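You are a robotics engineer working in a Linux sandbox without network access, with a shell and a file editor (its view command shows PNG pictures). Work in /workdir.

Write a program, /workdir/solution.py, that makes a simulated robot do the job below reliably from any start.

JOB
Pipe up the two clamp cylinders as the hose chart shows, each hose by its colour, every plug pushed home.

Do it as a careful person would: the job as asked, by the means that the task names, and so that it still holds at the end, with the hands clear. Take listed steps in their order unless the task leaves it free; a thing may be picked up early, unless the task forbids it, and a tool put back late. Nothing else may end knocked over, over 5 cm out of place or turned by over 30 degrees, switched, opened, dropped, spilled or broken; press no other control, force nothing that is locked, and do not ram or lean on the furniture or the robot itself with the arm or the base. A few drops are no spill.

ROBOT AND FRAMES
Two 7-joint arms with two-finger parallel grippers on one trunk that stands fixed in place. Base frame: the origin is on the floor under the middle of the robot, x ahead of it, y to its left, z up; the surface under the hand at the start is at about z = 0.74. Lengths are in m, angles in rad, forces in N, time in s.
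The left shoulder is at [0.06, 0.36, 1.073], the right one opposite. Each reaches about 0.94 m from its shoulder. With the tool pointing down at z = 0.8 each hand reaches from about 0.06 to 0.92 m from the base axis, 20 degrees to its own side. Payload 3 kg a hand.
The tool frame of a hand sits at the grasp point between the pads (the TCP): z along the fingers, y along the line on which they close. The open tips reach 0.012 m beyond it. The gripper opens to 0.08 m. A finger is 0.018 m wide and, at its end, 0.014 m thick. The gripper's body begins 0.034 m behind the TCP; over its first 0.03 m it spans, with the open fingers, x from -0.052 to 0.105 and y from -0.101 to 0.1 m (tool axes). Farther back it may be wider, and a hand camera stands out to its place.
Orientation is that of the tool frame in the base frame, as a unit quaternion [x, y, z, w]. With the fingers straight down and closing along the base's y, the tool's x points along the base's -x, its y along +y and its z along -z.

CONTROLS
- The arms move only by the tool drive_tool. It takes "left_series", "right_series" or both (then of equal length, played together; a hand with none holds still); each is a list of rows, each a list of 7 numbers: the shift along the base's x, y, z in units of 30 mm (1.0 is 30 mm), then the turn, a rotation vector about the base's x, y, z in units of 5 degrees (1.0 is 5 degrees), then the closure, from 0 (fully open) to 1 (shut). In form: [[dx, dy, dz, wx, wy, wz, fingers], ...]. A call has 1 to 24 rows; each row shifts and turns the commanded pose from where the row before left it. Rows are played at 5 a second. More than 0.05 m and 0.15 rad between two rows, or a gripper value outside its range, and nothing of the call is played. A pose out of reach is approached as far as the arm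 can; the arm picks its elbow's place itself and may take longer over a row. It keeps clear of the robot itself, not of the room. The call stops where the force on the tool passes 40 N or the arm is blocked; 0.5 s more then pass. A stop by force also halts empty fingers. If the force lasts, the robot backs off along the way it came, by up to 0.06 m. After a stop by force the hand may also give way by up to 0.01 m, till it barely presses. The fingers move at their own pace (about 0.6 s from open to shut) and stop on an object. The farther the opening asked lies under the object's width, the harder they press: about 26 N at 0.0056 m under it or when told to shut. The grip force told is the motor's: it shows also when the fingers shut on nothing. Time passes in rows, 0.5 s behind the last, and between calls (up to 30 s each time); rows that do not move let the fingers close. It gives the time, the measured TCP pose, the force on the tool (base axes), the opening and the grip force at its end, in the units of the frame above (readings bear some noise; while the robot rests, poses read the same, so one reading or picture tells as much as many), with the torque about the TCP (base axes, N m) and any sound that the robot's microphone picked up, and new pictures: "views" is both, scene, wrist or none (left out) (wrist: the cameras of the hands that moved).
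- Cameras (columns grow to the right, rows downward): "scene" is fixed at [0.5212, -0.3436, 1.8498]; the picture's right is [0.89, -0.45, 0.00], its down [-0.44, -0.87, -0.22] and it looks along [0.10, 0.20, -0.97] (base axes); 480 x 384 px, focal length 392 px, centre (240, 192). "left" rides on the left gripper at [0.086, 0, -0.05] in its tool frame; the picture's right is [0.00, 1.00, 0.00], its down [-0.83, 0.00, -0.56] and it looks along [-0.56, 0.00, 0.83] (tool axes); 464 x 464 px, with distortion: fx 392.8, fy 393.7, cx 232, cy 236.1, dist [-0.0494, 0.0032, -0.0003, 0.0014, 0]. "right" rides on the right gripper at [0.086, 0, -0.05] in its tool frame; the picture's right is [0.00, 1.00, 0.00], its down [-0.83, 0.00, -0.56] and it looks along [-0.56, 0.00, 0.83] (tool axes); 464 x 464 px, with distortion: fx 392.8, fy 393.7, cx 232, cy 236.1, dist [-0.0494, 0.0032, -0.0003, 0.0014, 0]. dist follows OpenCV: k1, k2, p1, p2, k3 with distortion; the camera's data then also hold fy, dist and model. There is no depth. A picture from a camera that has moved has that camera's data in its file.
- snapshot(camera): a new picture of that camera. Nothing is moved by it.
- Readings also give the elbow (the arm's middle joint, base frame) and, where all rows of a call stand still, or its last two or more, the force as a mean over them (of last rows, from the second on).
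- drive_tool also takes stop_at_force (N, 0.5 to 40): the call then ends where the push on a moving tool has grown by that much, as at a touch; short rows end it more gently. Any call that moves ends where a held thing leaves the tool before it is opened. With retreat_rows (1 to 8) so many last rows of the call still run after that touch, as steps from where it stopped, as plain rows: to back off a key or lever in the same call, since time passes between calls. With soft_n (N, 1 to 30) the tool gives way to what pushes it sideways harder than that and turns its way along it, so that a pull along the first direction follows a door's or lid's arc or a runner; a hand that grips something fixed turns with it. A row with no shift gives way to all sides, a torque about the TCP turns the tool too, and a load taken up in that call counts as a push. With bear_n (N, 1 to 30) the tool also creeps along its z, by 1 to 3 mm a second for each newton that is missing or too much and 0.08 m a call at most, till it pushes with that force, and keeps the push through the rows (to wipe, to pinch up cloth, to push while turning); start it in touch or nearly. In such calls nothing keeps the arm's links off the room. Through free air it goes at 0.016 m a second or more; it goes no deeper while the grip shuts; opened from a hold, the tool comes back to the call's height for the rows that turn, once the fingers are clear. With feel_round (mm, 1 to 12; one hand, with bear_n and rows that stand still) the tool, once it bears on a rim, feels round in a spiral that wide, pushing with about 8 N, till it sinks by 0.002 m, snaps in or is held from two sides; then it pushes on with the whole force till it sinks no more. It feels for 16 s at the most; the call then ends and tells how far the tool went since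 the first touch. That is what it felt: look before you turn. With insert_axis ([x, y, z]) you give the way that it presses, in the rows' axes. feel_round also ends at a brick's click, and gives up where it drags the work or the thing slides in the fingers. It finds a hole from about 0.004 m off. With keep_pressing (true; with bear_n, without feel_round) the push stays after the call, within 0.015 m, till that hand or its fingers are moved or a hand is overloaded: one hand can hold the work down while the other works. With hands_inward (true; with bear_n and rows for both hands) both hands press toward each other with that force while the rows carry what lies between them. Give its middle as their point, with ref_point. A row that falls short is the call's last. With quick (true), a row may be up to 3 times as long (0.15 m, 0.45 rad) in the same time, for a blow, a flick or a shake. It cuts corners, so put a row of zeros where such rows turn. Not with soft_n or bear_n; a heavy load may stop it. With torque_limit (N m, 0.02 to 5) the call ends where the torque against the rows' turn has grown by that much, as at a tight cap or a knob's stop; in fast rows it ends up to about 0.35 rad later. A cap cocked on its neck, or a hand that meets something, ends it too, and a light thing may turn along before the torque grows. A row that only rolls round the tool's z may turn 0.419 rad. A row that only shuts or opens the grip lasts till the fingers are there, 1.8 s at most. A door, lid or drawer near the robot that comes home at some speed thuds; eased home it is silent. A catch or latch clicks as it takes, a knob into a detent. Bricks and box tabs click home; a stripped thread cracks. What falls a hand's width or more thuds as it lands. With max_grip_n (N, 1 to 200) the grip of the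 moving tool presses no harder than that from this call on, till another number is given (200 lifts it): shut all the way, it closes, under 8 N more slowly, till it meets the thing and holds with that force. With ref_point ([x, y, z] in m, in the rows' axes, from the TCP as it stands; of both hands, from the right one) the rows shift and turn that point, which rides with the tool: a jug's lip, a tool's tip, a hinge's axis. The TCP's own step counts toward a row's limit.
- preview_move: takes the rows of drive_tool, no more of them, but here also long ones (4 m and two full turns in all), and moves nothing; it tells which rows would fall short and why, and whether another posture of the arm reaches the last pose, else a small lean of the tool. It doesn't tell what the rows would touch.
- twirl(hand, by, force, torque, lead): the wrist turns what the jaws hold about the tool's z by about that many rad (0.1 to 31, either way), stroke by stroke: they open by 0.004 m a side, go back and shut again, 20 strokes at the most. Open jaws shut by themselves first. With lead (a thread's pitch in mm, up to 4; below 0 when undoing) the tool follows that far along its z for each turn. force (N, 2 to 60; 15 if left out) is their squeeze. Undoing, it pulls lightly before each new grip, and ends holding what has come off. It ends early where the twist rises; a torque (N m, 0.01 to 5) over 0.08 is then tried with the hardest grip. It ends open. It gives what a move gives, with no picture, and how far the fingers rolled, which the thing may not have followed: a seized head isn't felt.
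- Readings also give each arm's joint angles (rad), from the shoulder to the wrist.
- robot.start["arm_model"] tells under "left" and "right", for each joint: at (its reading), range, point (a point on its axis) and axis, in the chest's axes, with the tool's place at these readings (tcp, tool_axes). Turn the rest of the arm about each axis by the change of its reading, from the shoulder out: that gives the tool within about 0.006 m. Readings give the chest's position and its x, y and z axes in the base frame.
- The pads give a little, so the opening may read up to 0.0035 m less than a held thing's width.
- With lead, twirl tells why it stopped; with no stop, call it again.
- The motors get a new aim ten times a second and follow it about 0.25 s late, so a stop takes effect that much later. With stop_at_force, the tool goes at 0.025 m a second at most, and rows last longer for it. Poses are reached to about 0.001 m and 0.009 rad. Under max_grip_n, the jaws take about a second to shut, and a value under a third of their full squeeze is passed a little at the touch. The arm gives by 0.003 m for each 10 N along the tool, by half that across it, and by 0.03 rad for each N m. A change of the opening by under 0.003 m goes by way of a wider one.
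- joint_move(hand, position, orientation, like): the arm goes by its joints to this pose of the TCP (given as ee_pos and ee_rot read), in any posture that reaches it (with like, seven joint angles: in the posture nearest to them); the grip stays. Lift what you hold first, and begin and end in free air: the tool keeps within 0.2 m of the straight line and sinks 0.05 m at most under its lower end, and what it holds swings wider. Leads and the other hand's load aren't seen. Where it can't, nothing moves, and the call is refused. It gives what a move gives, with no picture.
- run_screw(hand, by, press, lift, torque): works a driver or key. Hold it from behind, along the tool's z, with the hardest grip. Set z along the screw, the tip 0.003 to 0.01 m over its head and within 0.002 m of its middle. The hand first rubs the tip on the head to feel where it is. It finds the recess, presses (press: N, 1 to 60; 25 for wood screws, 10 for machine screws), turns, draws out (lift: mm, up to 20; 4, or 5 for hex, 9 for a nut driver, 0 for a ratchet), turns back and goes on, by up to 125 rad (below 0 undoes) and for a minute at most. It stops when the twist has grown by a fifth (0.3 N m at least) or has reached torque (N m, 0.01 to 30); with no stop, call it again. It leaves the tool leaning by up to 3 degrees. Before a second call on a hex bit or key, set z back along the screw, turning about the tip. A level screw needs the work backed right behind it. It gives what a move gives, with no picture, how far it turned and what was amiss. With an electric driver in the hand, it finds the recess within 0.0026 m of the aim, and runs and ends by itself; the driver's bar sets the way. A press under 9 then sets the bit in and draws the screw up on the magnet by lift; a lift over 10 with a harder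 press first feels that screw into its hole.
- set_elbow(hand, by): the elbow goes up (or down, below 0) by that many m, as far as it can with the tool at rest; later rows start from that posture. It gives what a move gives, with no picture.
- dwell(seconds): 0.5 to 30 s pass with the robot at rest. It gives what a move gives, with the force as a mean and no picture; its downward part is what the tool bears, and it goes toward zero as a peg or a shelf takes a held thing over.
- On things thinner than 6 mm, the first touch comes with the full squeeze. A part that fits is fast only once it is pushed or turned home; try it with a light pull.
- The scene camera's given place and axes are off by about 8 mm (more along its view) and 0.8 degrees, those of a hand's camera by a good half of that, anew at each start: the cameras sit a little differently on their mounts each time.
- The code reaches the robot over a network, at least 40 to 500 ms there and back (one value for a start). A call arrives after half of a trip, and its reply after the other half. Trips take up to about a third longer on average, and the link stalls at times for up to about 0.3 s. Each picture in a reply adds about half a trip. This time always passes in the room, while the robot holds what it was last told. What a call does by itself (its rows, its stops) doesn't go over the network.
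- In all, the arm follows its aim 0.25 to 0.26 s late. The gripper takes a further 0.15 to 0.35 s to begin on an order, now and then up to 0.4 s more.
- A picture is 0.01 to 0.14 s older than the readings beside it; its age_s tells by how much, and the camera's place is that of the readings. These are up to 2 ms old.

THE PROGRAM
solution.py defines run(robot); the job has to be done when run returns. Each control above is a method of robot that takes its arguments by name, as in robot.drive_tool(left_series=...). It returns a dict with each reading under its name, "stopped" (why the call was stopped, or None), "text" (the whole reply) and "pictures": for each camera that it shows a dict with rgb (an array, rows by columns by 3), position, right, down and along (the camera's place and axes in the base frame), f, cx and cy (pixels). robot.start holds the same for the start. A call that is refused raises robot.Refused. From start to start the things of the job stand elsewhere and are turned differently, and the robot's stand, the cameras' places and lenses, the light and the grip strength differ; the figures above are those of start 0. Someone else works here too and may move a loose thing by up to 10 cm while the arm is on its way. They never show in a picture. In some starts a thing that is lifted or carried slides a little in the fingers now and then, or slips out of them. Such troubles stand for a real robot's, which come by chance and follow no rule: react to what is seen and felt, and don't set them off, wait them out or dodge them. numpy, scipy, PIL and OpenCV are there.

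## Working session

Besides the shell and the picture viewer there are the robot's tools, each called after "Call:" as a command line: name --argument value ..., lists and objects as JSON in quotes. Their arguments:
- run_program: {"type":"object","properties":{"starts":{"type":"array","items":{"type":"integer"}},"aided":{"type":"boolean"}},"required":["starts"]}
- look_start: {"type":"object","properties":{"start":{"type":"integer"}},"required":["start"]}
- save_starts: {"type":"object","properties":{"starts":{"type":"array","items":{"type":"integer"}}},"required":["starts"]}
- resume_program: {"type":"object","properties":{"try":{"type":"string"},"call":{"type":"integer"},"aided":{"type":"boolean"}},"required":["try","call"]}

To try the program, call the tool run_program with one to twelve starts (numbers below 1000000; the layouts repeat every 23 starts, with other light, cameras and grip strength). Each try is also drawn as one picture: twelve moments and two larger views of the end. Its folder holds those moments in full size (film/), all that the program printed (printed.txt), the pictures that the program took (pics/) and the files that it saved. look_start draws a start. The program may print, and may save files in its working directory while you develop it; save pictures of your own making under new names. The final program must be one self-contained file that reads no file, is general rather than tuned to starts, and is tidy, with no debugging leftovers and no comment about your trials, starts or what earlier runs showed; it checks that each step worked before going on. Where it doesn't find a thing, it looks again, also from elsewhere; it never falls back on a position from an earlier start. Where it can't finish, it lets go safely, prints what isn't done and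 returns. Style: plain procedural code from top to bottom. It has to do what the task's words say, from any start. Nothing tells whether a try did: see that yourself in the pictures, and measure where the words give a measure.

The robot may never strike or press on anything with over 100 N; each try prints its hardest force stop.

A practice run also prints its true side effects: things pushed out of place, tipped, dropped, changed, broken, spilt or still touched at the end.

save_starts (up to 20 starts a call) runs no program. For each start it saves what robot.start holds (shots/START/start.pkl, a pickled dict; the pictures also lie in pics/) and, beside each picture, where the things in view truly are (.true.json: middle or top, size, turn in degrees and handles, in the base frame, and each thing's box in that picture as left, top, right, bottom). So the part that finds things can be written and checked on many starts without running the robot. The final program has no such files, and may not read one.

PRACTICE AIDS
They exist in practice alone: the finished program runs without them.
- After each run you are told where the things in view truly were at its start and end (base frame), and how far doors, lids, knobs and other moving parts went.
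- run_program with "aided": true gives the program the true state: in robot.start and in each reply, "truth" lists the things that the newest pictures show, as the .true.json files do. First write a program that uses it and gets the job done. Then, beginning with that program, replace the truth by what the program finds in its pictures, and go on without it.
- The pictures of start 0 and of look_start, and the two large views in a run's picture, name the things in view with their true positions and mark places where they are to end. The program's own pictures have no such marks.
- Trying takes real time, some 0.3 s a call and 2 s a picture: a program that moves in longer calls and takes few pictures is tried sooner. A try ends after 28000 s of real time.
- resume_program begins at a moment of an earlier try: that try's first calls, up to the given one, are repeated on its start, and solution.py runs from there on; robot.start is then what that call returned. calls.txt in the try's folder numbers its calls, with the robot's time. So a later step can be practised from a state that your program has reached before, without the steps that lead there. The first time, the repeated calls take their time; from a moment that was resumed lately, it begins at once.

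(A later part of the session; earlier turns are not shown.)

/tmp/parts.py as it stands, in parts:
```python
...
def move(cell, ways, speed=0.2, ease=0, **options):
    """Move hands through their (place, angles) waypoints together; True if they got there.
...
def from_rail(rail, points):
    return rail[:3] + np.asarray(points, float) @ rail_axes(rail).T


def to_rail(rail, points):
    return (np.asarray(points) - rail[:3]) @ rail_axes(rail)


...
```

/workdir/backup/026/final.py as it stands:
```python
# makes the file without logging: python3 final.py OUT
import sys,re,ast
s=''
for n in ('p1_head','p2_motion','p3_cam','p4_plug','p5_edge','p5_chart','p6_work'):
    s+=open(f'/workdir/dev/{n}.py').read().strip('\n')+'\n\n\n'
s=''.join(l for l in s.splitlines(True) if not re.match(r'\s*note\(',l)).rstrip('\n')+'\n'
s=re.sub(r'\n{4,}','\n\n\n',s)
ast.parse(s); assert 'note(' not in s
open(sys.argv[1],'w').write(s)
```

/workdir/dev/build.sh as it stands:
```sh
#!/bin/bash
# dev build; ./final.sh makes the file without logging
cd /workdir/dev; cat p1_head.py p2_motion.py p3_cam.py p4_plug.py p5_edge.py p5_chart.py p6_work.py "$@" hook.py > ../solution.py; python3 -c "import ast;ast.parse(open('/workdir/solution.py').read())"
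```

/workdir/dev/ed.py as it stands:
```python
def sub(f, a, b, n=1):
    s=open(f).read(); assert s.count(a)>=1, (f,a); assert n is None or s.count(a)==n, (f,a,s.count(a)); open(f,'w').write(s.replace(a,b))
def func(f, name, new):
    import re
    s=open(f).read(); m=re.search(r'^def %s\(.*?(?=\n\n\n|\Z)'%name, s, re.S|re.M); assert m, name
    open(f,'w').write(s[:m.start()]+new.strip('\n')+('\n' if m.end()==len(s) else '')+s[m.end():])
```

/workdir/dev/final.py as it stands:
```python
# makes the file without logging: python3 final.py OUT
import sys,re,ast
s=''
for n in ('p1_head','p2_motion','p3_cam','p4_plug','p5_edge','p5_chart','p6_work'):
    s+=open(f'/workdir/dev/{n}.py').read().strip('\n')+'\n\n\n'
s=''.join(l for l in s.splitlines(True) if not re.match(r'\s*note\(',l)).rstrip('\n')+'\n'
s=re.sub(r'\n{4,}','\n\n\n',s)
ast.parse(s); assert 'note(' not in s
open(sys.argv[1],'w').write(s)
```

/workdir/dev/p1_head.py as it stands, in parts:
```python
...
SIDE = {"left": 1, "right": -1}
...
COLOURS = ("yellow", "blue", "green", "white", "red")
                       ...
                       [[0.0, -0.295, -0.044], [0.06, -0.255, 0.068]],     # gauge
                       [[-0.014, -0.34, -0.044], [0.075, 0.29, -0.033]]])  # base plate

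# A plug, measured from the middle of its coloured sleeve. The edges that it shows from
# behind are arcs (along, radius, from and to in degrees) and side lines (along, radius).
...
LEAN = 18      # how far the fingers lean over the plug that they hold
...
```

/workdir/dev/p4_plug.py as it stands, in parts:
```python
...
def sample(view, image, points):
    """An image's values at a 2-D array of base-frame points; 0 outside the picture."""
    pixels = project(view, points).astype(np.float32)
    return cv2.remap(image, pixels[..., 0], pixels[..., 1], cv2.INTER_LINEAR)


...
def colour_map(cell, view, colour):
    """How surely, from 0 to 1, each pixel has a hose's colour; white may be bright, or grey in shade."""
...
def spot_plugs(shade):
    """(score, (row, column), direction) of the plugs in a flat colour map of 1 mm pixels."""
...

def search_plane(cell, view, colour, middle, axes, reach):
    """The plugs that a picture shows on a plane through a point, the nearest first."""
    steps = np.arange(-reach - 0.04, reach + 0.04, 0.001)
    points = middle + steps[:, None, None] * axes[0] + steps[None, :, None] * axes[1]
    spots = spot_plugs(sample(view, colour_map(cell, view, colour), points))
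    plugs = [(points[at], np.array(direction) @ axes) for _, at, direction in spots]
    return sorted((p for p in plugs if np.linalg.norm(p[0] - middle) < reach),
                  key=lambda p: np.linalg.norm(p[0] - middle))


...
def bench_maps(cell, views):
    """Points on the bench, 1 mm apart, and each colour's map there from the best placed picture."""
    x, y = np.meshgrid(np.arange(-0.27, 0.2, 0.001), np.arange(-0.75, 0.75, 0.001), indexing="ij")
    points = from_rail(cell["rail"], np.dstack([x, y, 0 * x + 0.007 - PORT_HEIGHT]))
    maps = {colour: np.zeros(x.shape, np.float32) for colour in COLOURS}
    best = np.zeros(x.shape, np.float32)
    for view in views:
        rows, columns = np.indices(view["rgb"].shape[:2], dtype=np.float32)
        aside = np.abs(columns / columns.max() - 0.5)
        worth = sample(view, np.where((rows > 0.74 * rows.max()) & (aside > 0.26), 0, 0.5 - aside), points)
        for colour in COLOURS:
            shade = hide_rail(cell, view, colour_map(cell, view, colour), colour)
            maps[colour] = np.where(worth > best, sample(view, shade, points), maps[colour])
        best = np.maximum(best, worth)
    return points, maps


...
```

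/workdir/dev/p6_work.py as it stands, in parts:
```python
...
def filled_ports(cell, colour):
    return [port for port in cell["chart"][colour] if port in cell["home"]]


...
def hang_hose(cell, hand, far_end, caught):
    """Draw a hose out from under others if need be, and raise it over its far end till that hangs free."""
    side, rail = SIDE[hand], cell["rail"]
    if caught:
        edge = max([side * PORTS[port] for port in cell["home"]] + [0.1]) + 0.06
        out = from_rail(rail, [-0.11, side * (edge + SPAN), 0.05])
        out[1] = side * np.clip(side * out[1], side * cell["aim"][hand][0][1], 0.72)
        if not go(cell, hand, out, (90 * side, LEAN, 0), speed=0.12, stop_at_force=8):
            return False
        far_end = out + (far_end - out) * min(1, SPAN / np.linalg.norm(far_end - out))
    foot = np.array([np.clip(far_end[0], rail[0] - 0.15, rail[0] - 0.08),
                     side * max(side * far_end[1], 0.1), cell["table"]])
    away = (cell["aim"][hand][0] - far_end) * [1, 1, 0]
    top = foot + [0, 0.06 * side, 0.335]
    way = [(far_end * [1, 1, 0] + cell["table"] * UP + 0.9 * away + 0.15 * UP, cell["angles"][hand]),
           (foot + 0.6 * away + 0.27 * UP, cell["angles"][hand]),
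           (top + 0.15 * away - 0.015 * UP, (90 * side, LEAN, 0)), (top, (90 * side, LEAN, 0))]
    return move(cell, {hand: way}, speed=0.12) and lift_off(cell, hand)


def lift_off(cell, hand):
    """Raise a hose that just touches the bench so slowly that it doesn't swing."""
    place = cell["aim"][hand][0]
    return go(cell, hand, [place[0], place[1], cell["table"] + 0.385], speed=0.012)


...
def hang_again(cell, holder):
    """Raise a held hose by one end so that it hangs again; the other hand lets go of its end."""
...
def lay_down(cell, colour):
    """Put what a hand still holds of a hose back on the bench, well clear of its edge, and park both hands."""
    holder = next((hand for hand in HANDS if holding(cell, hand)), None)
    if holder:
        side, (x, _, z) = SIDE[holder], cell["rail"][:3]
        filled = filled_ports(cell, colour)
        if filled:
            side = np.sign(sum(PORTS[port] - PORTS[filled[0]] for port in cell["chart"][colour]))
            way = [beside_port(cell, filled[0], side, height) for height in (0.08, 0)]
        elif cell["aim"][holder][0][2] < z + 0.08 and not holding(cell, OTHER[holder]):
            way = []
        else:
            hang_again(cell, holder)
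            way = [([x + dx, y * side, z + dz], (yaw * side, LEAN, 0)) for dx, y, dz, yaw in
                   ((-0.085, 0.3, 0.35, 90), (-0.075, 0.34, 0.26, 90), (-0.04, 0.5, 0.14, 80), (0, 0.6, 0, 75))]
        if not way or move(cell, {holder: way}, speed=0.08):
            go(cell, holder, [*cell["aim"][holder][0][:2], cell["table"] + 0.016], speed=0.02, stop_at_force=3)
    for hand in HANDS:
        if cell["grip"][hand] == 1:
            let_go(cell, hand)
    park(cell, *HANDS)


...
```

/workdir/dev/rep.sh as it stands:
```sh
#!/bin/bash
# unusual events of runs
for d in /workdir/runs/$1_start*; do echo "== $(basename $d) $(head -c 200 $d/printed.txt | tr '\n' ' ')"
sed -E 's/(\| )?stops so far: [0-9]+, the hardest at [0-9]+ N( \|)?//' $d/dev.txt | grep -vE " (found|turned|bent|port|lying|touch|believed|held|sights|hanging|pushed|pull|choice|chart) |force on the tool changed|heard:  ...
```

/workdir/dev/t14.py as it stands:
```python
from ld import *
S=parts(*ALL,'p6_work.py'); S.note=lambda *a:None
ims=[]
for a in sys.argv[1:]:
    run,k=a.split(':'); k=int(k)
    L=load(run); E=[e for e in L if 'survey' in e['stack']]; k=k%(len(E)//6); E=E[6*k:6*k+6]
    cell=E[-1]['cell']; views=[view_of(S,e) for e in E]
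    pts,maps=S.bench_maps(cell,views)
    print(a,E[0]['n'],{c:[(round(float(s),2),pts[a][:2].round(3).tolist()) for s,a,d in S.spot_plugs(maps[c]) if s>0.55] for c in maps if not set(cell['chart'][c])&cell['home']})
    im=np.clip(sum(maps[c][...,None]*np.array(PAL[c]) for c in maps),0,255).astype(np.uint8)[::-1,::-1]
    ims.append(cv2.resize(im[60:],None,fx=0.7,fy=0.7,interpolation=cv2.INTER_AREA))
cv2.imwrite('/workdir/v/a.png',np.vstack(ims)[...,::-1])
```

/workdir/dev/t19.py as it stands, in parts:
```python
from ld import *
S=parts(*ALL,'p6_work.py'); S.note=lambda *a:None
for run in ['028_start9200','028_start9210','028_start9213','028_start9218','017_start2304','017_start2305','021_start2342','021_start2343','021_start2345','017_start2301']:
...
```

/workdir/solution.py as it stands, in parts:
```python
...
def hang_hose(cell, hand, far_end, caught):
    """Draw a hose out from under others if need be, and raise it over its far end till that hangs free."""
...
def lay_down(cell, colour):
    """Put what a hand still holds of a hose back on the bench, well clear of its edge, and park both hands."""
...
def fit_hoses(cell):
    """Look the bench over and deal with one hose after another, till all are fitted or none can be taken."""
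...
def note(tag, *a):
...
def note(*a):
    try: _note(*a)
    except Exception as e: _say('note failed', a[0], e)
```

```bash
cd /workdir/dev; cat > /tmp/e2.py <<'EOF'
import sys; sys.path.insert(0,'/workdir/dev')
from ed import *
sub('p1_head.py','''# A plug, measured''','''BENCH_FRONT = -0.213
BENCH_END = 0.643

# A plug, measured''')
sub('p1_head.py','''[0.075, 0.29, -0.033]]])  # base plate

BENCH_FRONT''','''[0.075, 0.29, -0.033]]])  # base plate
BENCH_FRONT''')
sub('p4_plug.py','''def search_plane(cell''','''def hide_floor(cell, points, shade, colour):
    """A flat colour map without what is beyond the bench, if that looks like the hose: the floor is white."""
    x, y, _ = np.moveaxis(to_rail(cell["rail"], points), -1, 0)
    return shade * ((x > BENCH_FRONT) & (np.abs(y) < BENCH_END)) if colour == "white" else shade


def search_plane(cell''')
sub('p4_plug.py','''    spots = spot_plugs(sample(view, colour_map(cell, view, colour), points))
''','''    spots = spot_plugs(hide_floor(cell, points, sample(view, colour_map(cell, view, colour), points), colour))
''')
sub('p4_plug.py','''    return points, maps
''','''    return points, {colour: hide_floor(cell, points, maps[colour], colour) for colour in COLOURS}
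''')
sub('p6_work.py','''    return move(cell, {hand: way}, speed=0.12) and lift_off(cell, hand)
''','''    return (move(cell, {hand: way}, speed=0.12) and lift_off(cell, hand)) or hang_again(cell, hand)
''')
sub('p6_work.py','''        side, (x, _, z) = SIDE[holder], cell["rail"][:3]
        filled = filled_ports(cell, colour)
''','''        side, filled = SIDE[holder], filled_ports(cell, colour)
''')
sub('p6_work.py','''[2] < z + 0.08 and''','''[2] < cell["table"] + 0.125 and''')
sub('p6_work.py','''            way = [([x + dx, y * side, z + dz], (yaw * side, LEAN, 0)) for dx, y, dz, yaw in
                   ((-0.085, 0.3, 0.35, 90), (-0.075, 0.34, 0.26, 90), (-0.04, 0.5, 0.14, 80), (0, 0.6, 0, 75))]
''','''            way = [(from_rail(cell["rail"], [x, y * side, z]), (yaw * side, LEAN, 0)) for x, y, z, yaw in
                   ((-0.085, 0.28, 0.35, 90), (-0.075, 0.32, 0.26, 90), (-0.04, 0.47, 0.14, 80), (0, 0.57, 0, 75))]
''')
sub('p6_work.py','''well clear of its edge,''','''clear of its edges,''')
EOF
python3 /tmp/e2.py; cat mkres.py; cat chaos.py; grep -n "#19[5-9] \|^19[5-9]" ../runs/028_start9202/calls.txt | cut -c1-150; head -3 ../runs/028_start9202/calls.txt | cut -c1-150
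```

```text
# mkres.py RUN N script.py : builds solution.py that resumes with the cell logged at or before call N and runs script's main(cell)
import sys,pickle,base64,subprocess
run,n,script=sys.argv[1],int(sys.argv[2]),sys.argv[3]
L=pickle.load(open(f'/workdir/runs/{run}/log.pkl','rb'))
c=[e for e in L if e['n']<=n][-1]['cell']
c.setdefault('posture',{h:L[0]['last'][h+'_joint angles'] for h in ('left','right')})
open('/tmp/res.py','w').write(open(script).read()+f'''

def run(robot):
    import pickle,base64
    cell=new_cell(robot)
    cell.update(pickle.loads(base64.b64decode({base64.b64encode(pickle.dumps(c))!r})))
    for h in HANDS:
        w=robot.start[h+'_width']; cell['grip'][h]=1 if w<0.016 else 1-min(w,0.08)/0.08
        cell['angles'][h]=np.array([0.,0,0]) if w>0.07 else cell['angles'][h]
    take_bearings(cell,*HANDS)
    main(cell)
''')
subprocess.run(['./build.sh','/tmp/res.py'])

# ---- dev fault injection (aided runs only)
import sys as _sys, random as _rnd
_drive = drive
_KINDS = ['lift', 'hang', 'hang', 'offer', 'level_upper', 'level_lower', 'first_hand', 'first_other', 'second', 'second', 'giveup', 'slide', 'slide']
_PLAN = {}
def _plan(cell):
    if 'p' not in _PLAN:
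        st = cell['robot'].start
        r = _rnd.Random(int(abs(st['left_ee_pos'][0]) * 1e4) * 7919 + int(st['pictures']['scene']['rgb'][::7, ::7].sum()))
        _PLAN['r'] = r
        _PLAN['p'] = dict(zip(r.sample(range(5), 3), r.sample(_KINDS, 3))) if st.get('truth') else {}
        _say('PLAN', _PLAN['p'])
    return _PLAN['p']
def drive(cell, rows, **options):
    plan = _plan(cell)
    k = len(cell['home']) // 2
    kind = plan.get(k)
    fr = _sys._getframe(1); st = {}
    while fr: st.setdefault(fr.f_code.co_name, fr.f_locals); fr = fr.f_back
    n = max(len(r) for r in rows.values()); hand = None
    if kind and 'fit_hose' in st and 'hang_again' not in st and 'let_go' not in st:
        holder = st['fit_hose']['holder']
        half = len(cell['home']) % 2
        if kind == 'lift' and 'shift' in st and 'take_lying' not in st and 'plug_in' not in st: hand = holder
        if kind == 'hang' and 'hang_hose' in st and 'lift_off' not in st: hand = holder
        if kind == 'offer' and 'take_hanging' in st and holder in rows: hand = holder
        if kind == 'level_upper' and 'level_hose' in st: hand = holder
        if kind == 'level_lower' and 'level_hose' in st: hand = OTHER[holder]
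        if kind == 'first_hand' and 'plug_in' in st and not half: hand = st['plug_in']['hand']
        if kind == 'first_other' and 'plug_in' in st and not half: hand = OTHER[st['plug_in']['hand']]
        if kind == 'second' and 'plug_in' in st and half: hand = st['plug_in']['hand']
        if kind == 'slide' and 'level_hose' in st:
            del plan[k]; r = _PLAN['r']
            for h in HANDS:
                c, a = cell['held'][h]
                d = np.array([r.uniform(-.005, .005), 0, r.uniform(-.004, .004)]); t = r.uniform(-10, 10)
                cell['held'][h] = (c + d, Rotation.from_euler('y', t, degrees=True).apply(a))
                note('CHAOS slide', h, d, t)
    if hand is None:
        return _drive(cell, rows, **options)
    del plan[k]
    cut = max(1, int(n * _PLAN['r'].uniform(0.2, 0.95)))
    note('CHAOS', kind, hand, cut, n, cell['colour'])
    _drive(cell, {h: r[:cut] for h, r in rows.items()}, **options)
    _drive(cell, {hand: [[0, 0, 0, 0, 0, 0, 0.6]] * 3})
    _drive(cell, {hand: [[0, 0, 0, 0, 0, 0, 1]]})
    take_bearings(cell, *HANDS)
    return False
_take_hanging = take_hanging
def take_hanging(cell, holder, colour):
    plan = _plan(cell); k = len(cell['home']) // 2
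    if plan.get(k) == 'giveup':
        _PLAN['g'] = _PLAN.get('g', 0) + 1
        note('CHAOS giveup', colour)
        if _PLAN['g'] == 3: del plan[k]
        return False
    return _take_hanging(cell, holder, colour)
195:195 320.6 s drive_tool
196:196 321.8 s drive_tool
197:197 323.1 s drive_tool
198:198 324.7 s drive_tool
199:199 326.1 s drive_tool
1 1.6 s drive_tool
2 1.7 s snapshot
3 2.0 s snapshot
```

```bash
cd /workdir/dev; cat > /tmp/s1.py <<'EOF'

def main(cell):
    cell["colour"] = "white"
    note("HANG", hang_hose(cell, "left", np.array([0.719, -0.365, 0.748]), False))
    lay_down(cell, "white")
    fit_hoses(cell)
    print(sorted(cell["home"]))
EOF
python3 mkres.py 028_start9202 197 /tmp/s1.py; ls -la ../solution.py
```

```text
-rw-r--r-- 1 agent agent 62761 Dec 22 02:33 ../solution.py
```

Call:
resume_program --try "028_start9202" --call 197

```text
start 9202: the program ran to its end; ended at 751 s after 227 calls; force stops 0; side effects: none; picture: runs/029_start9202/film.png
truly, at the start (base frame, m): blue hose middle [0.709, 0.173, 0.744]; blue plug middle [0.753, 0.351, 0.747], turned -8.0 degrees; blue plug middle [0.642, 0.002, 0.747], turned 166.0 degrees; yellow hose middle [0.643, -0.271, 0.744]; yellow plug middle [0.647, -0.085, 0.747], turned -2.0 degrees; yellow plug middle [0.633, -0.455, 0.747], turned 178.0 degrees; green hose middle [0.634, 0.225, 0.743]; green plug middle [0.658, 0.408, 0.747], turned -9.0 degrees; green plug middle [0.599, 0.043, 0.747], turned 171.0 degrees; white hose middle [0.658, -0.194, 0.743]; white plug middle [0.594, -0.02, 0.747], turned 20.0 degrees; white plug middle [0.719, -0.369, 0.747], turned -160.0 degrees; red hose middle [0.698, 0.125, 0.743]; red plug middle [0.685, 0.309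, 0.747], turned -1.0 degrees; red plug middle [0.699, -0.06, 0.747], turned 178.0 degrees
truly, at the end (base frame, m): blue hose middle [0.658, 0.093, 0.763]; blue plug middle [0.752, 0.118, 0.785], turned -90.0 degrees; blue plug middle [0.752, 0.04, 0.786], turned -90.0 degrees; yellow hose middle [0.661, 0.085, 0.765]; yellow plug middle [0.752, 0.163, 0.785], turned -93.0 degrees; yellow plug middle [0.752, 0.005, 0.785], turned -90.0 degrees; green hose middle [0.66, -0.095, 0.761]; green plug middle [0.752, -0.03, 0.785], turned -90.0 degrees; green plug middle [0.752, -0.158, 0.785], turned -90.0 degrees; white hose middle [0.661, -0.136, 0.762]; white plug middle [0.752, -0.065, 0.785], turned -90.0 degrees; white plug middle [0.752, -0.202, 0.786], turned -90.0 degrees; red hose middle [0.667, -0.202, 0.77]; red plug middle [0.752, -0.1, 0.784], turned -90.0 degrees; red plug middle [0.752, -0.305, 0.785], turned -90.0 degrees
['1', '2', '3', '4', 'AIR', 'HEEL A', 'HEEL B', 'P', 'TOE A', 'TOE B']
real s 432 pics 54
```

```bash
cd /workdir/dev; ./rep.sh 029 200 30;  grep -h " choice \| lying " ../runs/029_start9202/dev.txt | cut -c1-200; python3 t14.py 029_start9202:0 028_start9202:7 | cut -c1-300
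```

```text
== 029_start9202 ['1', '2', '3', '4', 'AIR', 'HEEL A', 'HEEL B', 'P', 'TOE A', 'TOE B'] real s 432 pics 54 
#3 t=339.4 HANG True
#13 t=367.0 unwind left [1.333, 0.74, -1.73, 2.234, 0.805, 1.19, -0.817]
#28 t=386.7 choice  {'hand': 'left', 'plug': ([0.7639, 0.5439, 0.748], [0.2579, 0.9662, 0.0]), 'push': [-0.0, 0.0, 0.0], 'cost': -3.484, 'inner': False, 'urgency': 0.0, 'colour': 'white', 'caught': Fa
#32 t=395.7 lying left white q=0.49 c=[763.2 543.9 748. ] a=[17. 73. -4.]
#94 t=499.5 choice  {'hand': 'left', 'plug': ([0.66, 0.4028, 0.748], [0.1727, 0.985, 0.0]), 'push': [-0.0, 0.0, 0.0], 'cost': 0.384, 'inner': False, 'urgency': 0.0, 'colour': 'green', 'caught': True}
#98 t=510.2 lying left green q=0.50 c=[660.1 404.7 748. ] a=[ 9. 81.  1.]
#161 t=626.3 choice  {'hand': 'left', 'plug': ([0.6851, 0.3058, 0.748], [-0.0009, 1.0, 0.0]), 'push': [-0.0, -0.0, 0.0], 'cost': 0.825, 'inner': False, 'urgency': 0.0, 'colour': 'red', 'caught': True}
#165 t=636.4 lying left red q=0.42 c=[684.6 305.  748. ] a=[-4. 86. -0.]
029_start9202:0 19 {'green': [(0.97, [0.66, 0.404]), (0.79, [0.601, 0.047])], 'white': [(0.94, [0.675, 0.19]), (0.92, [0.764, 0.544])], 'red': [(0.97, [0.697, -0.057]), (0.93, [0.685, 0.305])]}
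028_start9202:7 340 {'white': [(0.94, [0.738, 0.603]), (0.9, [0.704, 0.244])], 'red': [(0.95, [0.687, 0.306]), (0.88, [0.698, -0.057])]}
```

View /workdir/v/a.png

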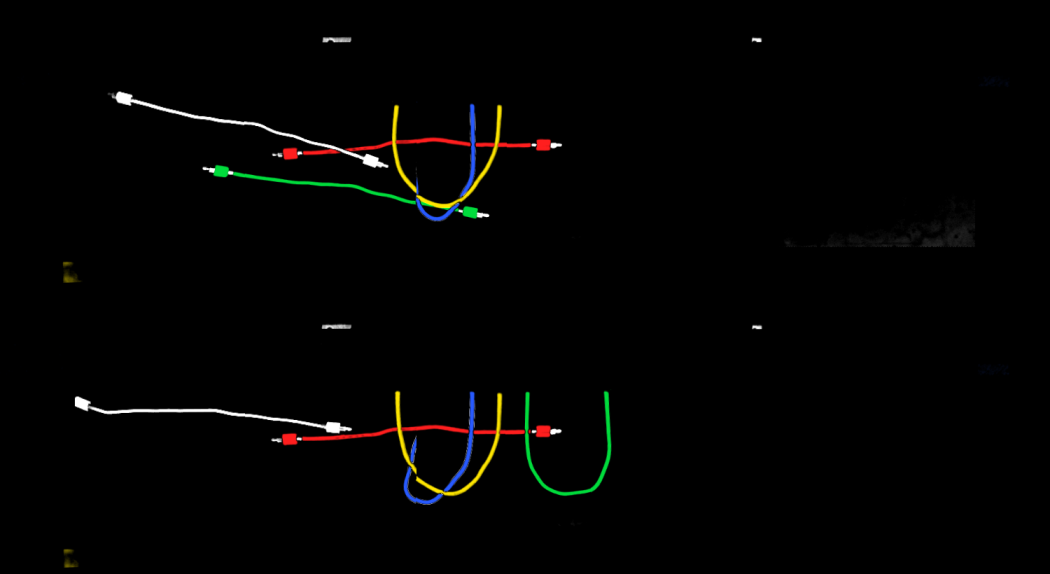

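```bash
cd /workdir/dev; mkdir -p ../backup/030; cp p*.py ../backup/030; python3 final.py /workdir/solution.py; cp ../solution.py ../backup/030/solution.py; python3 lint.py /workdir/solution.py | grep -v "unused local"; wc -l ../solution.py; grep -n "note\|pickle\|open(\|truth" ../solution.py; sed -n 1,52p ../solution.py; python3 -c "print([11500+k for k in (2,1,3,4,5,7,14,16,19,20,21,22)], 11500%23)"
```

```text
unused globals ['run']
long []
1146 ../solution.py
"""Pipe up the two clamp cylinders as the hose chart shows.

The hand cameras find the ports, and are calibrated on them, and read the chart.
Each hose is then lifted by one plug, the other hand takes the plug that hangs
down, and the two plugs are pushed home one after the other and tried with a pull.

Lengths are in metres. A hand's attitude is (yaw, pitch, roll) in degrees: yaw is
the heading of a plug held in it, pitch leans the fingers toward that heading, and
roll turns the hand about the plug.
"""
import time

import cv2
import numpy as np
from scipy.optimize import differential_evolution, least_squares
from scipy.spatial.transform import Rotation

HANDS = ("left", "right")
SIDE = {"left": 1, "right": -1}
OTHER = {"left": "right", "right": "left"}
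UP = np.array([0.0, 0.0, 1.0])
COLOURS = ("yellow", "blue", "green", "white", "red")

# The rail. Its frame sits on port 3: x into the ports, y to the left, z up.
PORTS = {"TOE A": 0.192, "TOE B": 0.148, "1": 0.070, "2": 0.035, "3": 0.0, "4": -0.035,
         "P": -0.070, "HEEL A": -0.128, "HEEL B": -0.172, "AIR": -0.275}
PORT_HEIGHT = 0.044
RING_RADIUS = 0.0078
RAIL_BOXES = np.array([[[0.0, -0.305, -0.044], [0.06, 0.25, 0.028]],       # blocks
                       [[0.0, -0.06, -0.044], [0.06, 0.085, 0.045]],       # solenoids
                       [[0.0, -0.295, -0.044], [0.06, -0.255, 0.068]],     # gauge
                       [[-0.014, -0.34, -0.044], [0.075, 0.29, -0.033]]])  # base plate
BENCH_FRONT = -0.213
BENCH_END = 0.643

# A plug, measured from the middle of its coloured sleeve. The edges that it shows from
# behind are arcs (along, radius, from and to in degrees) and side lines (along, radius).
TIP = 0.0275
EDGE_ARCS = [(-0.0082, 0.007, 75, 140), (-0.0082, 0.007, -140, -75), (-0.0095, 0.0064, -70, 70),
             (0.0092, 0.007, -65, 65), (0.0182, 0.0069, -60, 60), (-0.0095, 0.0045, -90, 90),
             (-0.0177, 0.0035, -120, 120), (-0.0177, 0.002, -80, 80)]
EDGE_SIDES = [((-0.0082, 0.007), (0.0175, 0.007)), ((-0.0177, 0.0035), (-0.0095, 0.0045)),
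              ((-0.024, 0.002), (-0.0177, 0.002))]

SPAN = 0.37    # from sleeve to sleeve of a straight hose
LEAN = 18      # how far the fingers lean over the plug that they hold
CARRY = 6      # and how far while both hands hold a hose, to keep the wrists apart
VANTAGES = ((0.145, 0.0), (0.21, 0.1), (0.1, -0.1))    # back from the rail and aside, to look the bench over
BENCH_COLOUR = np.array([0.518, 0.44, 0.377])          # red, green and blue, as shares of white


# ---------------------------------------------------------------- moving
[11502, 11501, 11503, 11504, 11505, 11507, 11514, 11516, 11519, 11520, 11521, 11522] 0
```

Call:
run_program --starts '[11502,11501,11503,11504,11505,11507,11514,11516,11519,11520,11521,11522]'

```text
start 11502: the program ran to its end; ended at 673 s after 393 calls; force stops 0; side effects: none; picture: runs/030_start11502/film.png
truly, at the start (base frame, m): blue hose middle [0.709, 0.173, 0.744]; blue plug middle [0.753, 0.351, 0.747], turned -8.0 degrees; blue plug middle [0.642, 0.002, 0.747], turned 166.0 degrees; yellow hose middle [0.643, -0.271, 0.744]; yellow plug middle [0.647, -0.085, 0.747], turned -2.0 degrees; yellow plug middle [0.633, -0.455, 0.747], turned 178.0 degrees; green hose middle [0.634, 0.225, 0.743]; green plug middle [0.658, 0.408, 0.747], turned -9.0 degrees; green plug middle [0.599, 0.043, 0.747], turned 171.0 degrees; white hose middle [0.658, -0.194, 0.743]; white plug middle [0.594, -0.02, 0.747], turned 20.0 degrees; white plug middle [0.719, -0.369, 0.747], turned -160.0 degrees; red hose middle [0.698, 0.125, 0.743]; red plug middle [0.685, 0.309, 0.747], turned -1.0 degrees; red plug middle [0.699, -0.06, 0.747], turned 178.0 degrees
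truly, at the end (base frame, m): blue hose middle [0.659, 0.095, 0.762]; blue plug middle [0.752, 0.118, 0.785], turned -91.0 degrees; blue plug middle [0.752, 0.04, 0.785], turned -90.0 degrees; yellow hose middle [0.661, 0.082, 0.766]; yellow plug middle [0.752, 0.162, 0.785], turned -90.0 degrees; yellow plug middle [0.752, 0.005, 0.785], turned -91.0 degrees; green hose middle [0.66, -0.095, 0.762]; green plug middle [0.752, -0.03, 0.785], turned -90.0 degrees; green plug middle [0.752, -0.158, 0.786], turned -90.0 degrees; white hose middle [0.661, -0.135, 0.762]; white plug middle [0.752, -0.065, 0.785], turned -90.0 degrees; white plug middle [0.752, -0.202, 0.786], turned -90.0 degrees; red hose middle [0.667, -0.201, 0.77]; red plug middle [0.752, -0.1, 0.785], turned -90.0 degrees; red plug middle [0.752, -0.305, 0.785], turned -90.0 degrees
All five hoses are fitted as the chart shows.

start 11501: the program ran to its end; ended at 753 s after 387 calls; force stops 0; side effects: none; picture: runs/030_start11501/film.png
truly, at the start (base frame, m): blue hose middle [0.65, 0.346, 0.744]; blue plug middle [0.656, 0.532, 0.747], turned -2.0 degrees; blue plug middle [0.633, 0.162, 0.747], turned 177.0 degrees; yellow hose middle [0.604, -0.138, 0.743]; yellow plug middle [0.578, 0.045, 0.747], turned 7.0 degrees; yellow plug middle [0.623, -0.322, 0.747], turned -173.0 degrees; green hose middle [0.638, 0.198, 0.743]; green plug middle [0.628, 0.382, 0.747], turned -5.0 degrees; green plug middle [0.644, 0.013, 0.747], turned -178.0 degrees; white hose middle [0.705, -0.204, 0.743]; white plug middle [0.68, -0.021, 0.747], turned 7.0 degrees; white plug middle [0.727, -0.388, 0.747], turned -173.0 degrees; red hose middle [0.697, 0.277, 0.743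]; red plug middle [0.712, 0.461, 0.747], turned -6.0 degrees; red plug middle [0.674, 0.093, 0.747], turned 174.0 degrees
truly, at the end (base frame, m): blue hose middle [0.657, 0.181, 0.762]; blue plug middle [0.752, 0.218, 0.785], turned -90.0 degrees; blue plug middle [0.752, 0.14, 0.785], turned -90.0 degrees; yellow hose middle [0.66, 0.183, 0.767]; yellow plug middle [0.752, 0.262, 0.785], turned -90.0 degrees; yellow plug middle [0.752, 0.105, 0.785], turned -90.0 degrees; green hose middle [0.66, 0.007, 0.761]; green plug middle [0.752, 0.07, 0.785], turned -90.0 degrees; green plug middle [0.752, -0.058, 0.785], turned -90.0 degrees; white hose middle [0.66, -0.036, 0.762]; white plug middle [0.752, 0.035, 0.785], turned -90.0 degrees; white plug middle [0.752, -0.102, 0.785], turned -90.0 degrees; red hose middle [0.668, -0.101, 0.768]; red plug middle [0.752, 0.0, 0.785], turned -89.0 degrees; red plug middle [0.752, -0.205, 0.785], turned -90.0 degrees
All five hoses are fitted as the chart shows.

start 11503: the program ran to its end; ended at 756 s after 393 calls; force stops 0; side effects: none; picture: runs/030_start11503/film.png
truly, at the start (base frame, m): blue hose middle [0.648, 0.202, 0.743]; blue plug middle [0.641, 0.388, 0.747], turned 1.0 degrees; blue plug middle [0.645, 0.017, 0.747], turned -179.0 degrees; yellow hose middle [0.689, -0.285, 0.743]; yellow plug middle [0.728, -0.105, 0.747], turned -8.0 degrees; yellow plug middle [0.631, -0.46, 0.747], turned 166.0 degrees; green hose middle [0.597, 0.197, 0.743]; green plug middle [0.595, 0.382, 0.747], turned -1.0 degrees; green plug middle [0.588, 0.012, 0.747], turned 179.0 degrees; white hose middle [0.692, -0.292, 0.744]; white plug middle [0.662, -0.111, 0.747], turned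 7.0 degrees; white plug middle [0.691, -0.475, 0.747], turned 171.0 degrees; red hose middle [0.619, 0.091, 0.743]; red plug middle [0.634, 0.276, 0.747], turned -6.0 degrees; red plug middle [0.597, -0.092, 0.747], turned 174.0 degrees
truly, at the end (base frame, m): blue hose middle [0.658, 0.092, 0.762]; blue plug middle [0.752, 0.118, 0.785], turned -90.0 degrees; blue plug middle [0.752, 0.04, 0.785], turned -91.0 degrees; yellow hose middle [0.662, 0.082, 0.768]; yellow plug middle [0.752, 0.162, 0.785], turned 90.0 degrees; yellow plug middle [0.752, 0.005, 0.784], turned 93.0 degrees; green hose middle [0.66, -0.095, 0.761]; green plug middle [0.752, -0.03, 0.785], turned -90.0 degrees; green plug middle [0.752, -0.158, 0.785], turned -90.0 degrees; white hose middle [0.661, -0.136, 0.76]; white plug middle [0.752, -0.065, 0.785], turned -90.0 degrees; white plug middle [0.752, -0.202, 0.785], turned -90.0 degrees; red hose middle [0.667, -0.201, 0.77]; red plug middle [0.752, -0.1, 0.784], turned -89.0 degrees; red plug middle [0.752, -0.305, 0.785], turned -90.0 degrees
All five hoses are fitted as the chart shows.

start 11504: the program ran to its end; ended at 682 s after 386 calls; force stops 0; side effects: none; picture: runs/030_start11504/film.png
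truly, at the start (base frame, m): blue hose middle [0.72, 0.375, 0.743]; blue plug middle [0.695, 0.559, 0.747], turned 6.0 degrees; blue plug middle [0.733, 0.19, 0.747], turned -174.0 degrees; yellow hose middle [0.683, -0.228, 0.743]; yellow plug middle [0.66, -0.045, 0.747], turned 6.0 degrees; green hose middle [0.624, 0.357, 0.743]; green plug middle [0.621, 0.542, 0.747], turned -2.0 degrees; green plug middle [0.618, 0.172, 0.747], turned 180.0 degrees; white hose middle [0.627, -0.136, 0.743]; white plug middle [0.658, 0.047, 0.747], turned -10.0 degrees; white plug middle [0.592, -0.317, 0.747], turned 170.0 degrees; red hose middle [0.68, 0.242, 0.743]; red plug middle [0.697, 0.424, 0.747], turned -19.0 degrees; red plug middle [0.699, 0.059, 0.747], turned -169.0 degrees
truly, at the end (base frame, m): blue hose middle [0.656, 0.182, 0.764]; blue plug middle [0.752, 0.218, 0.785], turned -90.0 degrees; blue plug middle [0.752, 0.14, 0.785], turned -90.0 degrees; yellow hose middle [0.662, 0.184, 0.761]; yellow plug middle [0.752, 0.262, 0.785], turned -90.0 degrees; yellow plug middle [0.752, 0.105, 0.785], turned -90.0 degrees; green hose middle [0.66, 0.005, 0.76]; green plug middle [0.752, 0.07, 0.785], turned -90.0 degrees; green plug middle [0.752, -0.058, 0.785], turned -90.0 degrees; white hose middle [0.661, -0.034, 0.764]; white plug middle [0.752, 0.035, 0.785], turned -69.0 degrees; white plug middle [0.752, -0.102, 0.785], turned 176.0 degrees; red hose middle [0.668, -0.101, 0.768]; red plug middle [0.752, 0.0, 0.785], turned -90.0 degrees; red plug middle [0.752, -0.205, 0.785], turned -90.0 degrees
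All five hoses are fitted as the chart shows.

start 11505: the program ran to its end; ended at 740 s after 388 calls; force stops 0; side effects: none; picture: runs/030_start11505/film.png
truly, at the start (base frame, m): blue hose middle [0.67, 0.261, 0.743]; blue plug middle [0.657, 0.446, 0.747], turned 2.0 degrees; blue plug middle [0.671, 0.075, 0.747], turned -178.0 degrees; yellow hose middle [0.633, -0.25, 0.743]; yellow plug middle [0.64, -0.065, 0.747], turned -3.0 degrees; green hose middle [0.598, 0.184, 0.743]; green plug middle [0.583, 0.369, 0.747], turned 3.0 degrees; green plug middle [0.603, -0.001, 0.747], turned -177.0 degrees; white hose middle [0.733, -0.254, 0.743]; white plug middle [0.683, -0.075, 0.747], turned 17.0 degrees; white plug middle [0.793, -0.428, 0.747], turned -153.0 degrees; red hose middle [0.632, 0.245, 0.743]; red plug middle [0.625, 0.43, 0.747], turned 1.0 degrees; red plug middle [0.632, 0.06, 0.747], turned -179.0 degrees
truly, at the end (base frame, m): blue hose middle [0.656, 0.127, 0.765]; blue plug middle [0.752, 0.168, 0.785], turned -90.0 degrees; blue plug middle [0.752, 0.09, 0.785], turned -90.0 degrees; yellow hose middle [0.662, 0.137, 0.762]; yellow plug middle [0.752, 0.212, 0.785], turned -90.0 degrees; yellow plug middle [0.752, 0.055, 0.785], turned -90.0 degrees; green hose middle [0.66, -0.044, 0.76]; green plug middle [0.752, 0.02, 0.785], turned -90.0 degrees; green plug middle [0.752, -0.108, 0.785], turned -90.0 degrees; white hose middle [0.661, -0.086, 0.761]; white plug middle [0.752, -0.015, 0.785], turned -90.0 degrees; white plug middle [0.752, -0.152, 0.785], turned -90.0 degrees; red hose middle [0.668, -0.151, 0.764]; red plug middle [0.752, -0.05, 0.784], turned -90.0 degrees; red plug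 middle [0.752, -0.255, 0.784], turned -91.0 degrees
All five hoses are fitted as the chart shows.

start 11507: the program ran to its end; ended at 771 s after 401 calls; force stops 0; side effects: none; picture: runs/030_start11507/film.png
truly, at the start (base frame, m): blue hose middle [0.664, 0.211, 0.743]; blue plug middle [0.669, 0.396, 0.747], turned -3.0 degrees; blue plug middle [0.649, 0.026, 0.747], turned 177.0 degrees; yellow hose middle [0.606, -0.28, 0.743]; yellow plug middle [0.619, -0.095, 0.747], turned -5.0 degrees; yellow plug middle [0.584, -0.464, 0.747], turned 175.0 degrees; green hose middle [0.603, 0.175, 0.743]; green plug middle [0.591, 0.36, 0.747], turned 2.0 degrees; green plug middle [0.605, -0.01, 0.747], turned -178.0 degrees; white hose middle [0.71, -0.271, 0.743]; white plug middle [0.691, -0.087, 0.747], turned 5.0 degrees; white plug middle [0.725, -0.456, 0.747], turned -175.0 degrees; red hose middle [0.713, 0.195, 0.743]; red plug middle [0.702, 0.38, 0.747], turned 2.0 degrees; red plug middle [0.716, 0.01, 0.747], turned -178.0 degrees
truly, at the end (base frame, m): blue hose middle [0.656, 0.084, 0.763]; blue plug middle [0.751, 0.118, 0.785], turned -90.0 degrees; blue plug middle [0.752, 0.04, 0.786], turned -91.0 degrees; yellow hose middle [0.66, 0.083, 0.768]; yellow plug middle [0.752, 0.162, 0.786], turned -90.0 degrees; yellow plug middle [0.752, 0.005, 0.785], turned -90.0 degrees; green hose middle [0.662, -0.104, 0.76]; green plug middle [0.752, -0.03, 0.785], turned -90.0 degrees; green plug middle [0.752, -0.158, 0.785], turned -90.0 degrees; white hose middle [0.661, -0.138, 0.762]; white plug middle [0.752, -0.065, 0.785], turned -90.0 degrees; white plug middle [0.752, -0.202, 0.784], turned -90.0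 degrees; red hose middle [0.668, -0.2, 0.767]; red plug middle [0.752, -0.1, 0.785], turned -89.0 degrees; red plug middle [0.752, -0.305, 0.785], turned -90.0 degrees
All five hoses are fitted as the chart shows.

start 11514: the program ran to its end; ended at 642 s after 382 calls; force stops 0; side effects: none; picture: runs/030_start11514/film.png
truly, at the start (base frame, m): blue hose middle [0.67, 0.223, 0.743]; blue plug middle [0.662, 0.408, 0.747], turned 1.0 degrees; blue plug middle [0.667, 0.038, 0.747], turned -179.0 degrees; yellow hose middle [0.591, -0.251, 0.743]; yellow plug middle [0.595, -0.066, 0.747], turned -2.0 degrees; yellow plug middle [0.579, -0.436, 0.747], turned 177.0 degrees; green hose middle [0.607, 0.186, 0.743]; green plug middle [0.581, 0.369, 0.747], turned 6.0 degrees; green plug middle [0.623, 0.001, 0.747], turned -174.0 degrees; white hose middle [0.727, -0.318, 0.743]; white plug middle [0.668, -0.143, 0.747], turned 18.0 degrees; white plug middle [0.783, -0.495, 0.747], turned -162.0 degrees; red hose middle [0.71, 0.233, 0.743]; red plug middle [0.707, 0.418, 0.747], turned 0.0 degrees; red plug middle [0.705, 0.048, 0.747], turned 180.0 degrees
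truly, at the end (base frame, m): blue hose middle [0.656, 0.084, 0.761]; blue plug middle [0.752, 0.118, 0.784], turned -91.0 degrees; blue plug middle [0.752, 0.04, 0.785], turned -90.0 degrees; yellow hose middle [0.66, 0.082, 0.767]; yellow plug middle [0.752, 0.162, 0.786], turned -90.0 degrees; yellow plug middle [0.752, 0.005, 0.785], turned -90.0 degrees; green hose middle [0.66, -0.092, 0.759]; green plug middle [0.752, -0.03, 0.785], turned -90.0 degrees; green plug middle [0.752, -0.158, 0.784], turned -90.0 degrees; white hose middle [0.66, -0.136, 0.763]; white plug middle [0.752, -0.065, 0.785], turned -90.0 degrees; white plug middle [0.752, -0.202, 0.785], turned -90.0 degrees; red hose middle [0.669, -0.202, 0.764]; red plug middle [0.752, -0.1, 0.785], turned -89.0 degrees; red plug middle [0.752, -0.305, 0.785], turned -90.0 degrees
All five hoses are fitted as the chart shows.

start 11516: the program ran to its end; ended at 655 s after 385 calls; force stops 0; side effects: none; picture: runs/030_start11516/film.png
truly, at the start (base frame, m): blue hose middle [0.712, 0.24, 0.744]; blue plug middle [0.755, 0.42, 0.747], turned -15.0 degrees; blue plug middle [0.655, 0.064, 0.747], turned 165.0 degrees; yellow hose middle [0.618, -0.201, 0.743]; yellow plug middle [0.648, -0.018, 0.747], turned -11.0 degrees; yellow plug middle [0.58, -0.382, 0.747], turned 169.0 degrees; green hose middle [0.603, 0.166, 0.743]; green plug middle [0.588, 0.35, 0.747], turned 3.0 degrees; green plug middle [0.607, -0.02, 0.747], turned -177.0 degrees; white hose middle [0.735, -0.309, 0.743]; white plug middle [0.694, -0.128, 0.747], turned 12.0 degrees; white plug middle [0.771, -0.491, 0.747], turned -168.0 degrees; red hose middle [0.703, 0.241, 0.743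]; red plug middle [0.694, 0.426, 0.747], turned 1.0 degrees; red plug middle [0.704, 0.056, 0.747], turned 179.0 degrees
truly, at the end (base frame, m): blue hose middle [0.657, 0.088, 0.763]; blue plug middle [0.752, 0.118, 0.785], turned -90.0 degrees; blue plug middle [0.752, 0.04, 0.785], turned -91.0 degrees; yellow hose middle [0.66, 0.084, 0.767]; yellow plug middle [0.752, 0.162, 0.785], turned -90.0 degrees; yellow plug middle [0.752, 0.005, 0.784], turned -90.0 degrees; green hose middle [0.66, -0.094, 0.76]; green plug middle [0.752, -0.03, 0.785], turned -90.0 degrees; green plug middle [0.752, -0.158, 0.785], turned -90.0 degrees; white hose middle [0.661, -0.138, 0.761]; white plug middle [0.752, -0.065, 0.784], turned -89.0 degrees; white plug middle [0.752, -0.202, 0.785], turned -90.0 degrees; red hose middle [0.668, -0.202, 0.767]; red plug middle [0.752, -0.1, 0.785], turned -90.0 degrees; red plug middle [0.752, -0.305, 0.785], turned -90.0 degrees
All five hoses are fitted as the chart shows.

start 11519: the program ran to its end; ended at 702 s after 391 calls; force stops 1, the hardest at 40 N; side effects: none; picture: runs/030_start11519/film.png
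truly, at the start (base frame, m): blue hose middle [0.646, 0.2, 0.743]; blue plug middle [0.637, 0.385, 0.747], turned 1.0 degrees; blue plug middle [0.644, 0.015, 0.747], turned -179.0 degrees; yellow hose middle [0.686, -0.343, 0.743]; yellow plug middle [0.728, -0.163, 0.747], turned -14.0 degrees; yellow plug middle [0.636, -0.522, 0.747], turned 166.0 degrees; green hose middle [0.601, 0.128, 0.743]; green plug middle [0.579, 0.312, 0.747], turned 5.0 degrees; green plug middle [0.611, -0.057, 0.747], turned -175.0 degrees; white hose middle [0.646, -0.271, 0.743]; white plug middle [0.693, -0.092, 0.747], turned -15.0 degrees; white plug middle [0.595, -0.449, 0.747], turned 165.0 degrees; red hose middle [0.734, 0.23, 0.743]; red plug middle [0.766, 0.413, 0.747], turned -11.0 degrees; red plug middle [0.695, 0.049, 0.747], turned 169.0 degrees
truly, at the end (base frame, m): blue hose middle [0.657, 0.083, 0.762]; blue plug middle [0.752, 0.118, 0.785], turned -90.0 degrees; blue plug middle [0.752, 0.04, 0.785], turned -90.0 degrees; yellow hose middle [0.66, 0.082, 0.766]; yellow plug middle [0.751, 0.162, 0.785], turned -90.0 degrees; yellow plug middle [0.752, 0.005, 0.784], turned -90.0 degrees; green hose middle [0.66, -0.094, 0.76]; green plug middle [0.752, -0.03, 0.785], turned -90.0 degrees; green plug middle [0.752, -0.158, 0.785], turned -90.0 degrees; white hose middle [0.661, -0.135, 0.762]; white plug middle [0.752, -0.065, 0.785], turned -90.0 degrees; white plug middle [0.752, -0.202, 0.785], turned -90.0 degrees; red hose middle [0.668, -0.202, 0.767]; red plug middle [0.752, -0.101, 0.784], turned -87.0 degrees; red plug middle [0.752, -0.305, 0.786], turned -90.0 degrees
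All five hoses are fitted as the chart shows.

start 11520: the program ran to its end; ended at 820 s after 407 calls; force stops 0; side effects: none; picture: runs/030_start11520/film.png
truly, at the start (base frame, m): blue hose middle [0.653, 0.253, 0.743]; blue plug middle [0.644, 0.438, 0.747], turned 1.0 degrees; blue plug middle [0.652, 0.068, 0.747], turned -179.0 degrees; yellow hose middle [0.75, -0.274, 0.743]; yellow plug middle [0.723, -0.09, 0.747], turned 7.0 degrees; yellow plug middle [0.771, -0.458, 0.747], turned -172.0 degrees; green hose middle [0.588, 0.297, 0.743]; green plug middle [0.585, 0.482, 0.747], turned -1.0 degrees; green plug middle [0.58, 0.112, 0.747], turned 179.0 degrees; white hose middle [0.711, -0.186, 0.743]; white plug middle [0.702, -0.001, 0.747], turned 2.0 degrees; white plug middle [0.716, -0.372, 0.747], turned -178.0 degrees; red hose middle [0.687, 0.161, 0.743]; red plug middle [0.72, 0.343, 0.747], turned -12.0 degrees; red plug middle [0.646, -0.02, 0.747], turned 168.0 degrees
truly, at the end (base frame, m): blue hose middle [0.656, 0.132, 0.762]; blue plug middle [0.752, 0.168, 0.785], turned -90.0 degrees; blue plug middle [0.752, 0.09, 0.785], turned -91.0 degrees; yellow hose middle [0.66, 0.132, 0.767]; yellow plug middle [0.752, 0.212, 0.785], turned -89.0 degrees; yellow plug middle [0.752, 0.055, 0.785], turned -90.0 degrees; green hose middle [0.66, -0.042, 0.76]; green plug middle [0.752, 0.02, 0.785], turned -90.0 degrees; green plug middle [0.752, -0.108, 0.784], turned -90.0 degrees; white hose middle [0.661, -0.086, 0.761]; white plug middle [0.752, -0.015, 0.785], turned -89.0 degrees; white plug middle [0.752, -0.152, 0.784], turned -91.0 degrees; red hose middle [0.667, -0.152, 0.77]; red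 plug middle [0.752, -0.05, 0.785], turned -89.0 degrees; red plug middle [0.752, -0.255, 0.785], turned -90.0 degrees
All five hoses are fitted as the chart shows.

start 11521: the program ran to its end; ended at 641 s after 390 calls; force stops 0; side effects: none; picture: runs/030_start11521/film.png
truly, at the start (base frame, m): blue hose middle [0.669, 0.223, 0.744]; blue plug middle [0.661, 0.408, 0.747], turned 1.0 degrees; blue plug middle [0.669, 0.037, 0.747], turned -177.0 degrees; yellow hose middle [0.619, -0.239, 0.743]; yellow plug middle [0.586, -0.057, 0.747], turned 9.0 degrees; yellow plug middle [0.644, -0.423, 0.747], turned -171.0 degrees; green hose middle [0.61, 0.236, 0.743]; green plug middle [0.599, 0.421, 0.747], turned 2.0 degrees; green plug middle [0.611, 0.051, 0.747], turned -178.0 degrees; white hose middle [0.701, -0.283, 0.743]; white plug middle [0.705, -0.098, 0.747], turned -2.0 degrees; white plug middle [0.693, -0.468, 0.747], turned 178.0 degrees; red hose middle [0.681, 0.163, 0.743]; red plug middle [0.723, 0.343, 0.747], turned -14.0 degrees; red plug middle [0.632, -0.016, 0.747], turned 165.0 degrees
truly, at the end (base frame, m): blue hose middle [0.658, 0.091, 0.762]; blue plug middle [0.752, 0.118, 0.785], turned -90.0 degrees; blue plug middle [0.752, 0.04, 0.785], turned -90.0 degrees; yellow hose middle [0.66, 0.082, 0.764]; yellow plug middle [0.751, 0.162, 0.784], turned -90.0 degrees; yellow plug middle [0.752, 0.005, 0.784], turned -90.0 degrees; green hose middle [0.66, -0.095, 0.762]; green plug middle [0.752, -0.03, 0.784], turned -89.0 degrees; green plug middle [0.752, -0.158, 0.785], turned -90.0 degrees; white hose middle [0.661, -0.136, 0.761]; white plug middle [0.752, -0.065, 0.785], turned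 -90.0 degrees; white plug middle [0.752, -0.202, 0.785], turned -90.0 degrees; red hose middle [0.669, -0.202, 0.764]; red plug middle [0.751, -0.1, 0.784], turned -89.0 degrees; red plug middle [0.752, -0.305, 0.785], turned -90.0 degrees
All five hoses are fitted as the chart shows.

start 11522: the program ran to its end; ended at 626 s after 385 calls; force stops 0; side effects: none; picture: runs/030_start11522/film.png
truly, at the start (base frame, m): blue hose middle [0.666, 0.179, 0.743]; blue plug middle [0.653, 0.364, 0.747], turned 2.0 degrees; blue plug middle [0.667, -0.006, 0.747], turned -178.0 degrees; yellow hose middle [0.65, -0.312, 0.743]; yellow plug middle [0.644, -0.127, 0.747], turned 1.0 degrees; yellow plug middle [0.649, -0.497, 0.747], turned -179.0 degrees; green hose middle [0.615, 0.17, 0.743]; green plug middle [0.59, 0.353, 0.747], turned 6.0 degrees; green plug middle [0.63, -0.015, 0.747], turned -174.0 degrees; white hose middle [0.732, -0.274, 0.743]; white plug middle [0.707, -0.09, 0.747], turned 7.0 degrees; white plug middle [0.753, -0.458, 0.747], turned -173.0 degrees; red hose middle [0.741, 0.21, 0.743]; red plug middle [0.741, 0.395, 0.747], turned -1.0 degrees; red plug middle [0.733, 0.025, 0.747], turned 179.0 degrees
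truly, at the end (base frame, m): blue hose middle [0.657, 0.084, 0.76]; blue plug middle [0.752, 0.118, 0.784], turned -91.0 degrees; blue plug middle [0.752, 0.04, 0.784], turned -90.0 degrees; yellow hose middle [0.66, 0.083, 0.768]; yellow plug middle [0.752, 0.162, 0.786], turned -90.0 degrees; yellow plug middle [0.752, 0.005, 0.785], turned -90.0 degrees; green hose middle [0.66, -0.091, 0.76]; green plug middle [0.752, -0.03, 0.785], turned -90.0 degrees; green plug middle [0.752, -0.158, 0.785], turned -90.0 degrees; white hose middle [0.661, -0.136, 0.761]; white plug middle [0.752, -0.065, 0.785], turned -89.0 degrees; white plug middle [0.752, -0.202, 0.785], turned -90.0 degrees; red hose middle [0.668, -0.202, 0.768]; red plug middle [0.752, -0.1, 0.785], turned -89.0 degrees; red plug middle [0.752, -0.305, 0.786], turned -89.0 degrees
All five hoses are fitted as the chart shows.
```

```bash
cd /workdir; ls runs/030_start11519 runs/030_start11519/film; ls runs/030_start11519/pics | wc -l; grep -v "drive_tool$\|snapshot$" runs/030_start11519/calls.txt | head -30
```

```text
runs/030_start11519:
calls.txt
film
film.png
pics
printed.txt
solution.py

runs/030_start11519/film:
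00_0s.png
01_25s.png
02_47s.png
03_92s.png
04_120s.png
05_158s.png
06_198s.png
07_252s.png
08_320s.png
09_452s.png
10_568s.png
11_702s.png
216
53 81.9 s preview_move
83 135.8 s preview_move
97 160.2 s preview_move
120 202.1 s preview_move
150 254.9 s preview_move
164 279.5 s preview_move
188 319.5 s preview_move
217 377.8 s preview_move
231 401.1 s preview_move
255 442.0 s preview_move
286 501.7 s preview_move
300 524.7 s preview_move
324 567.6 s preview_move
354 631.4 s preview_move
368 655.2 s preview_move
```

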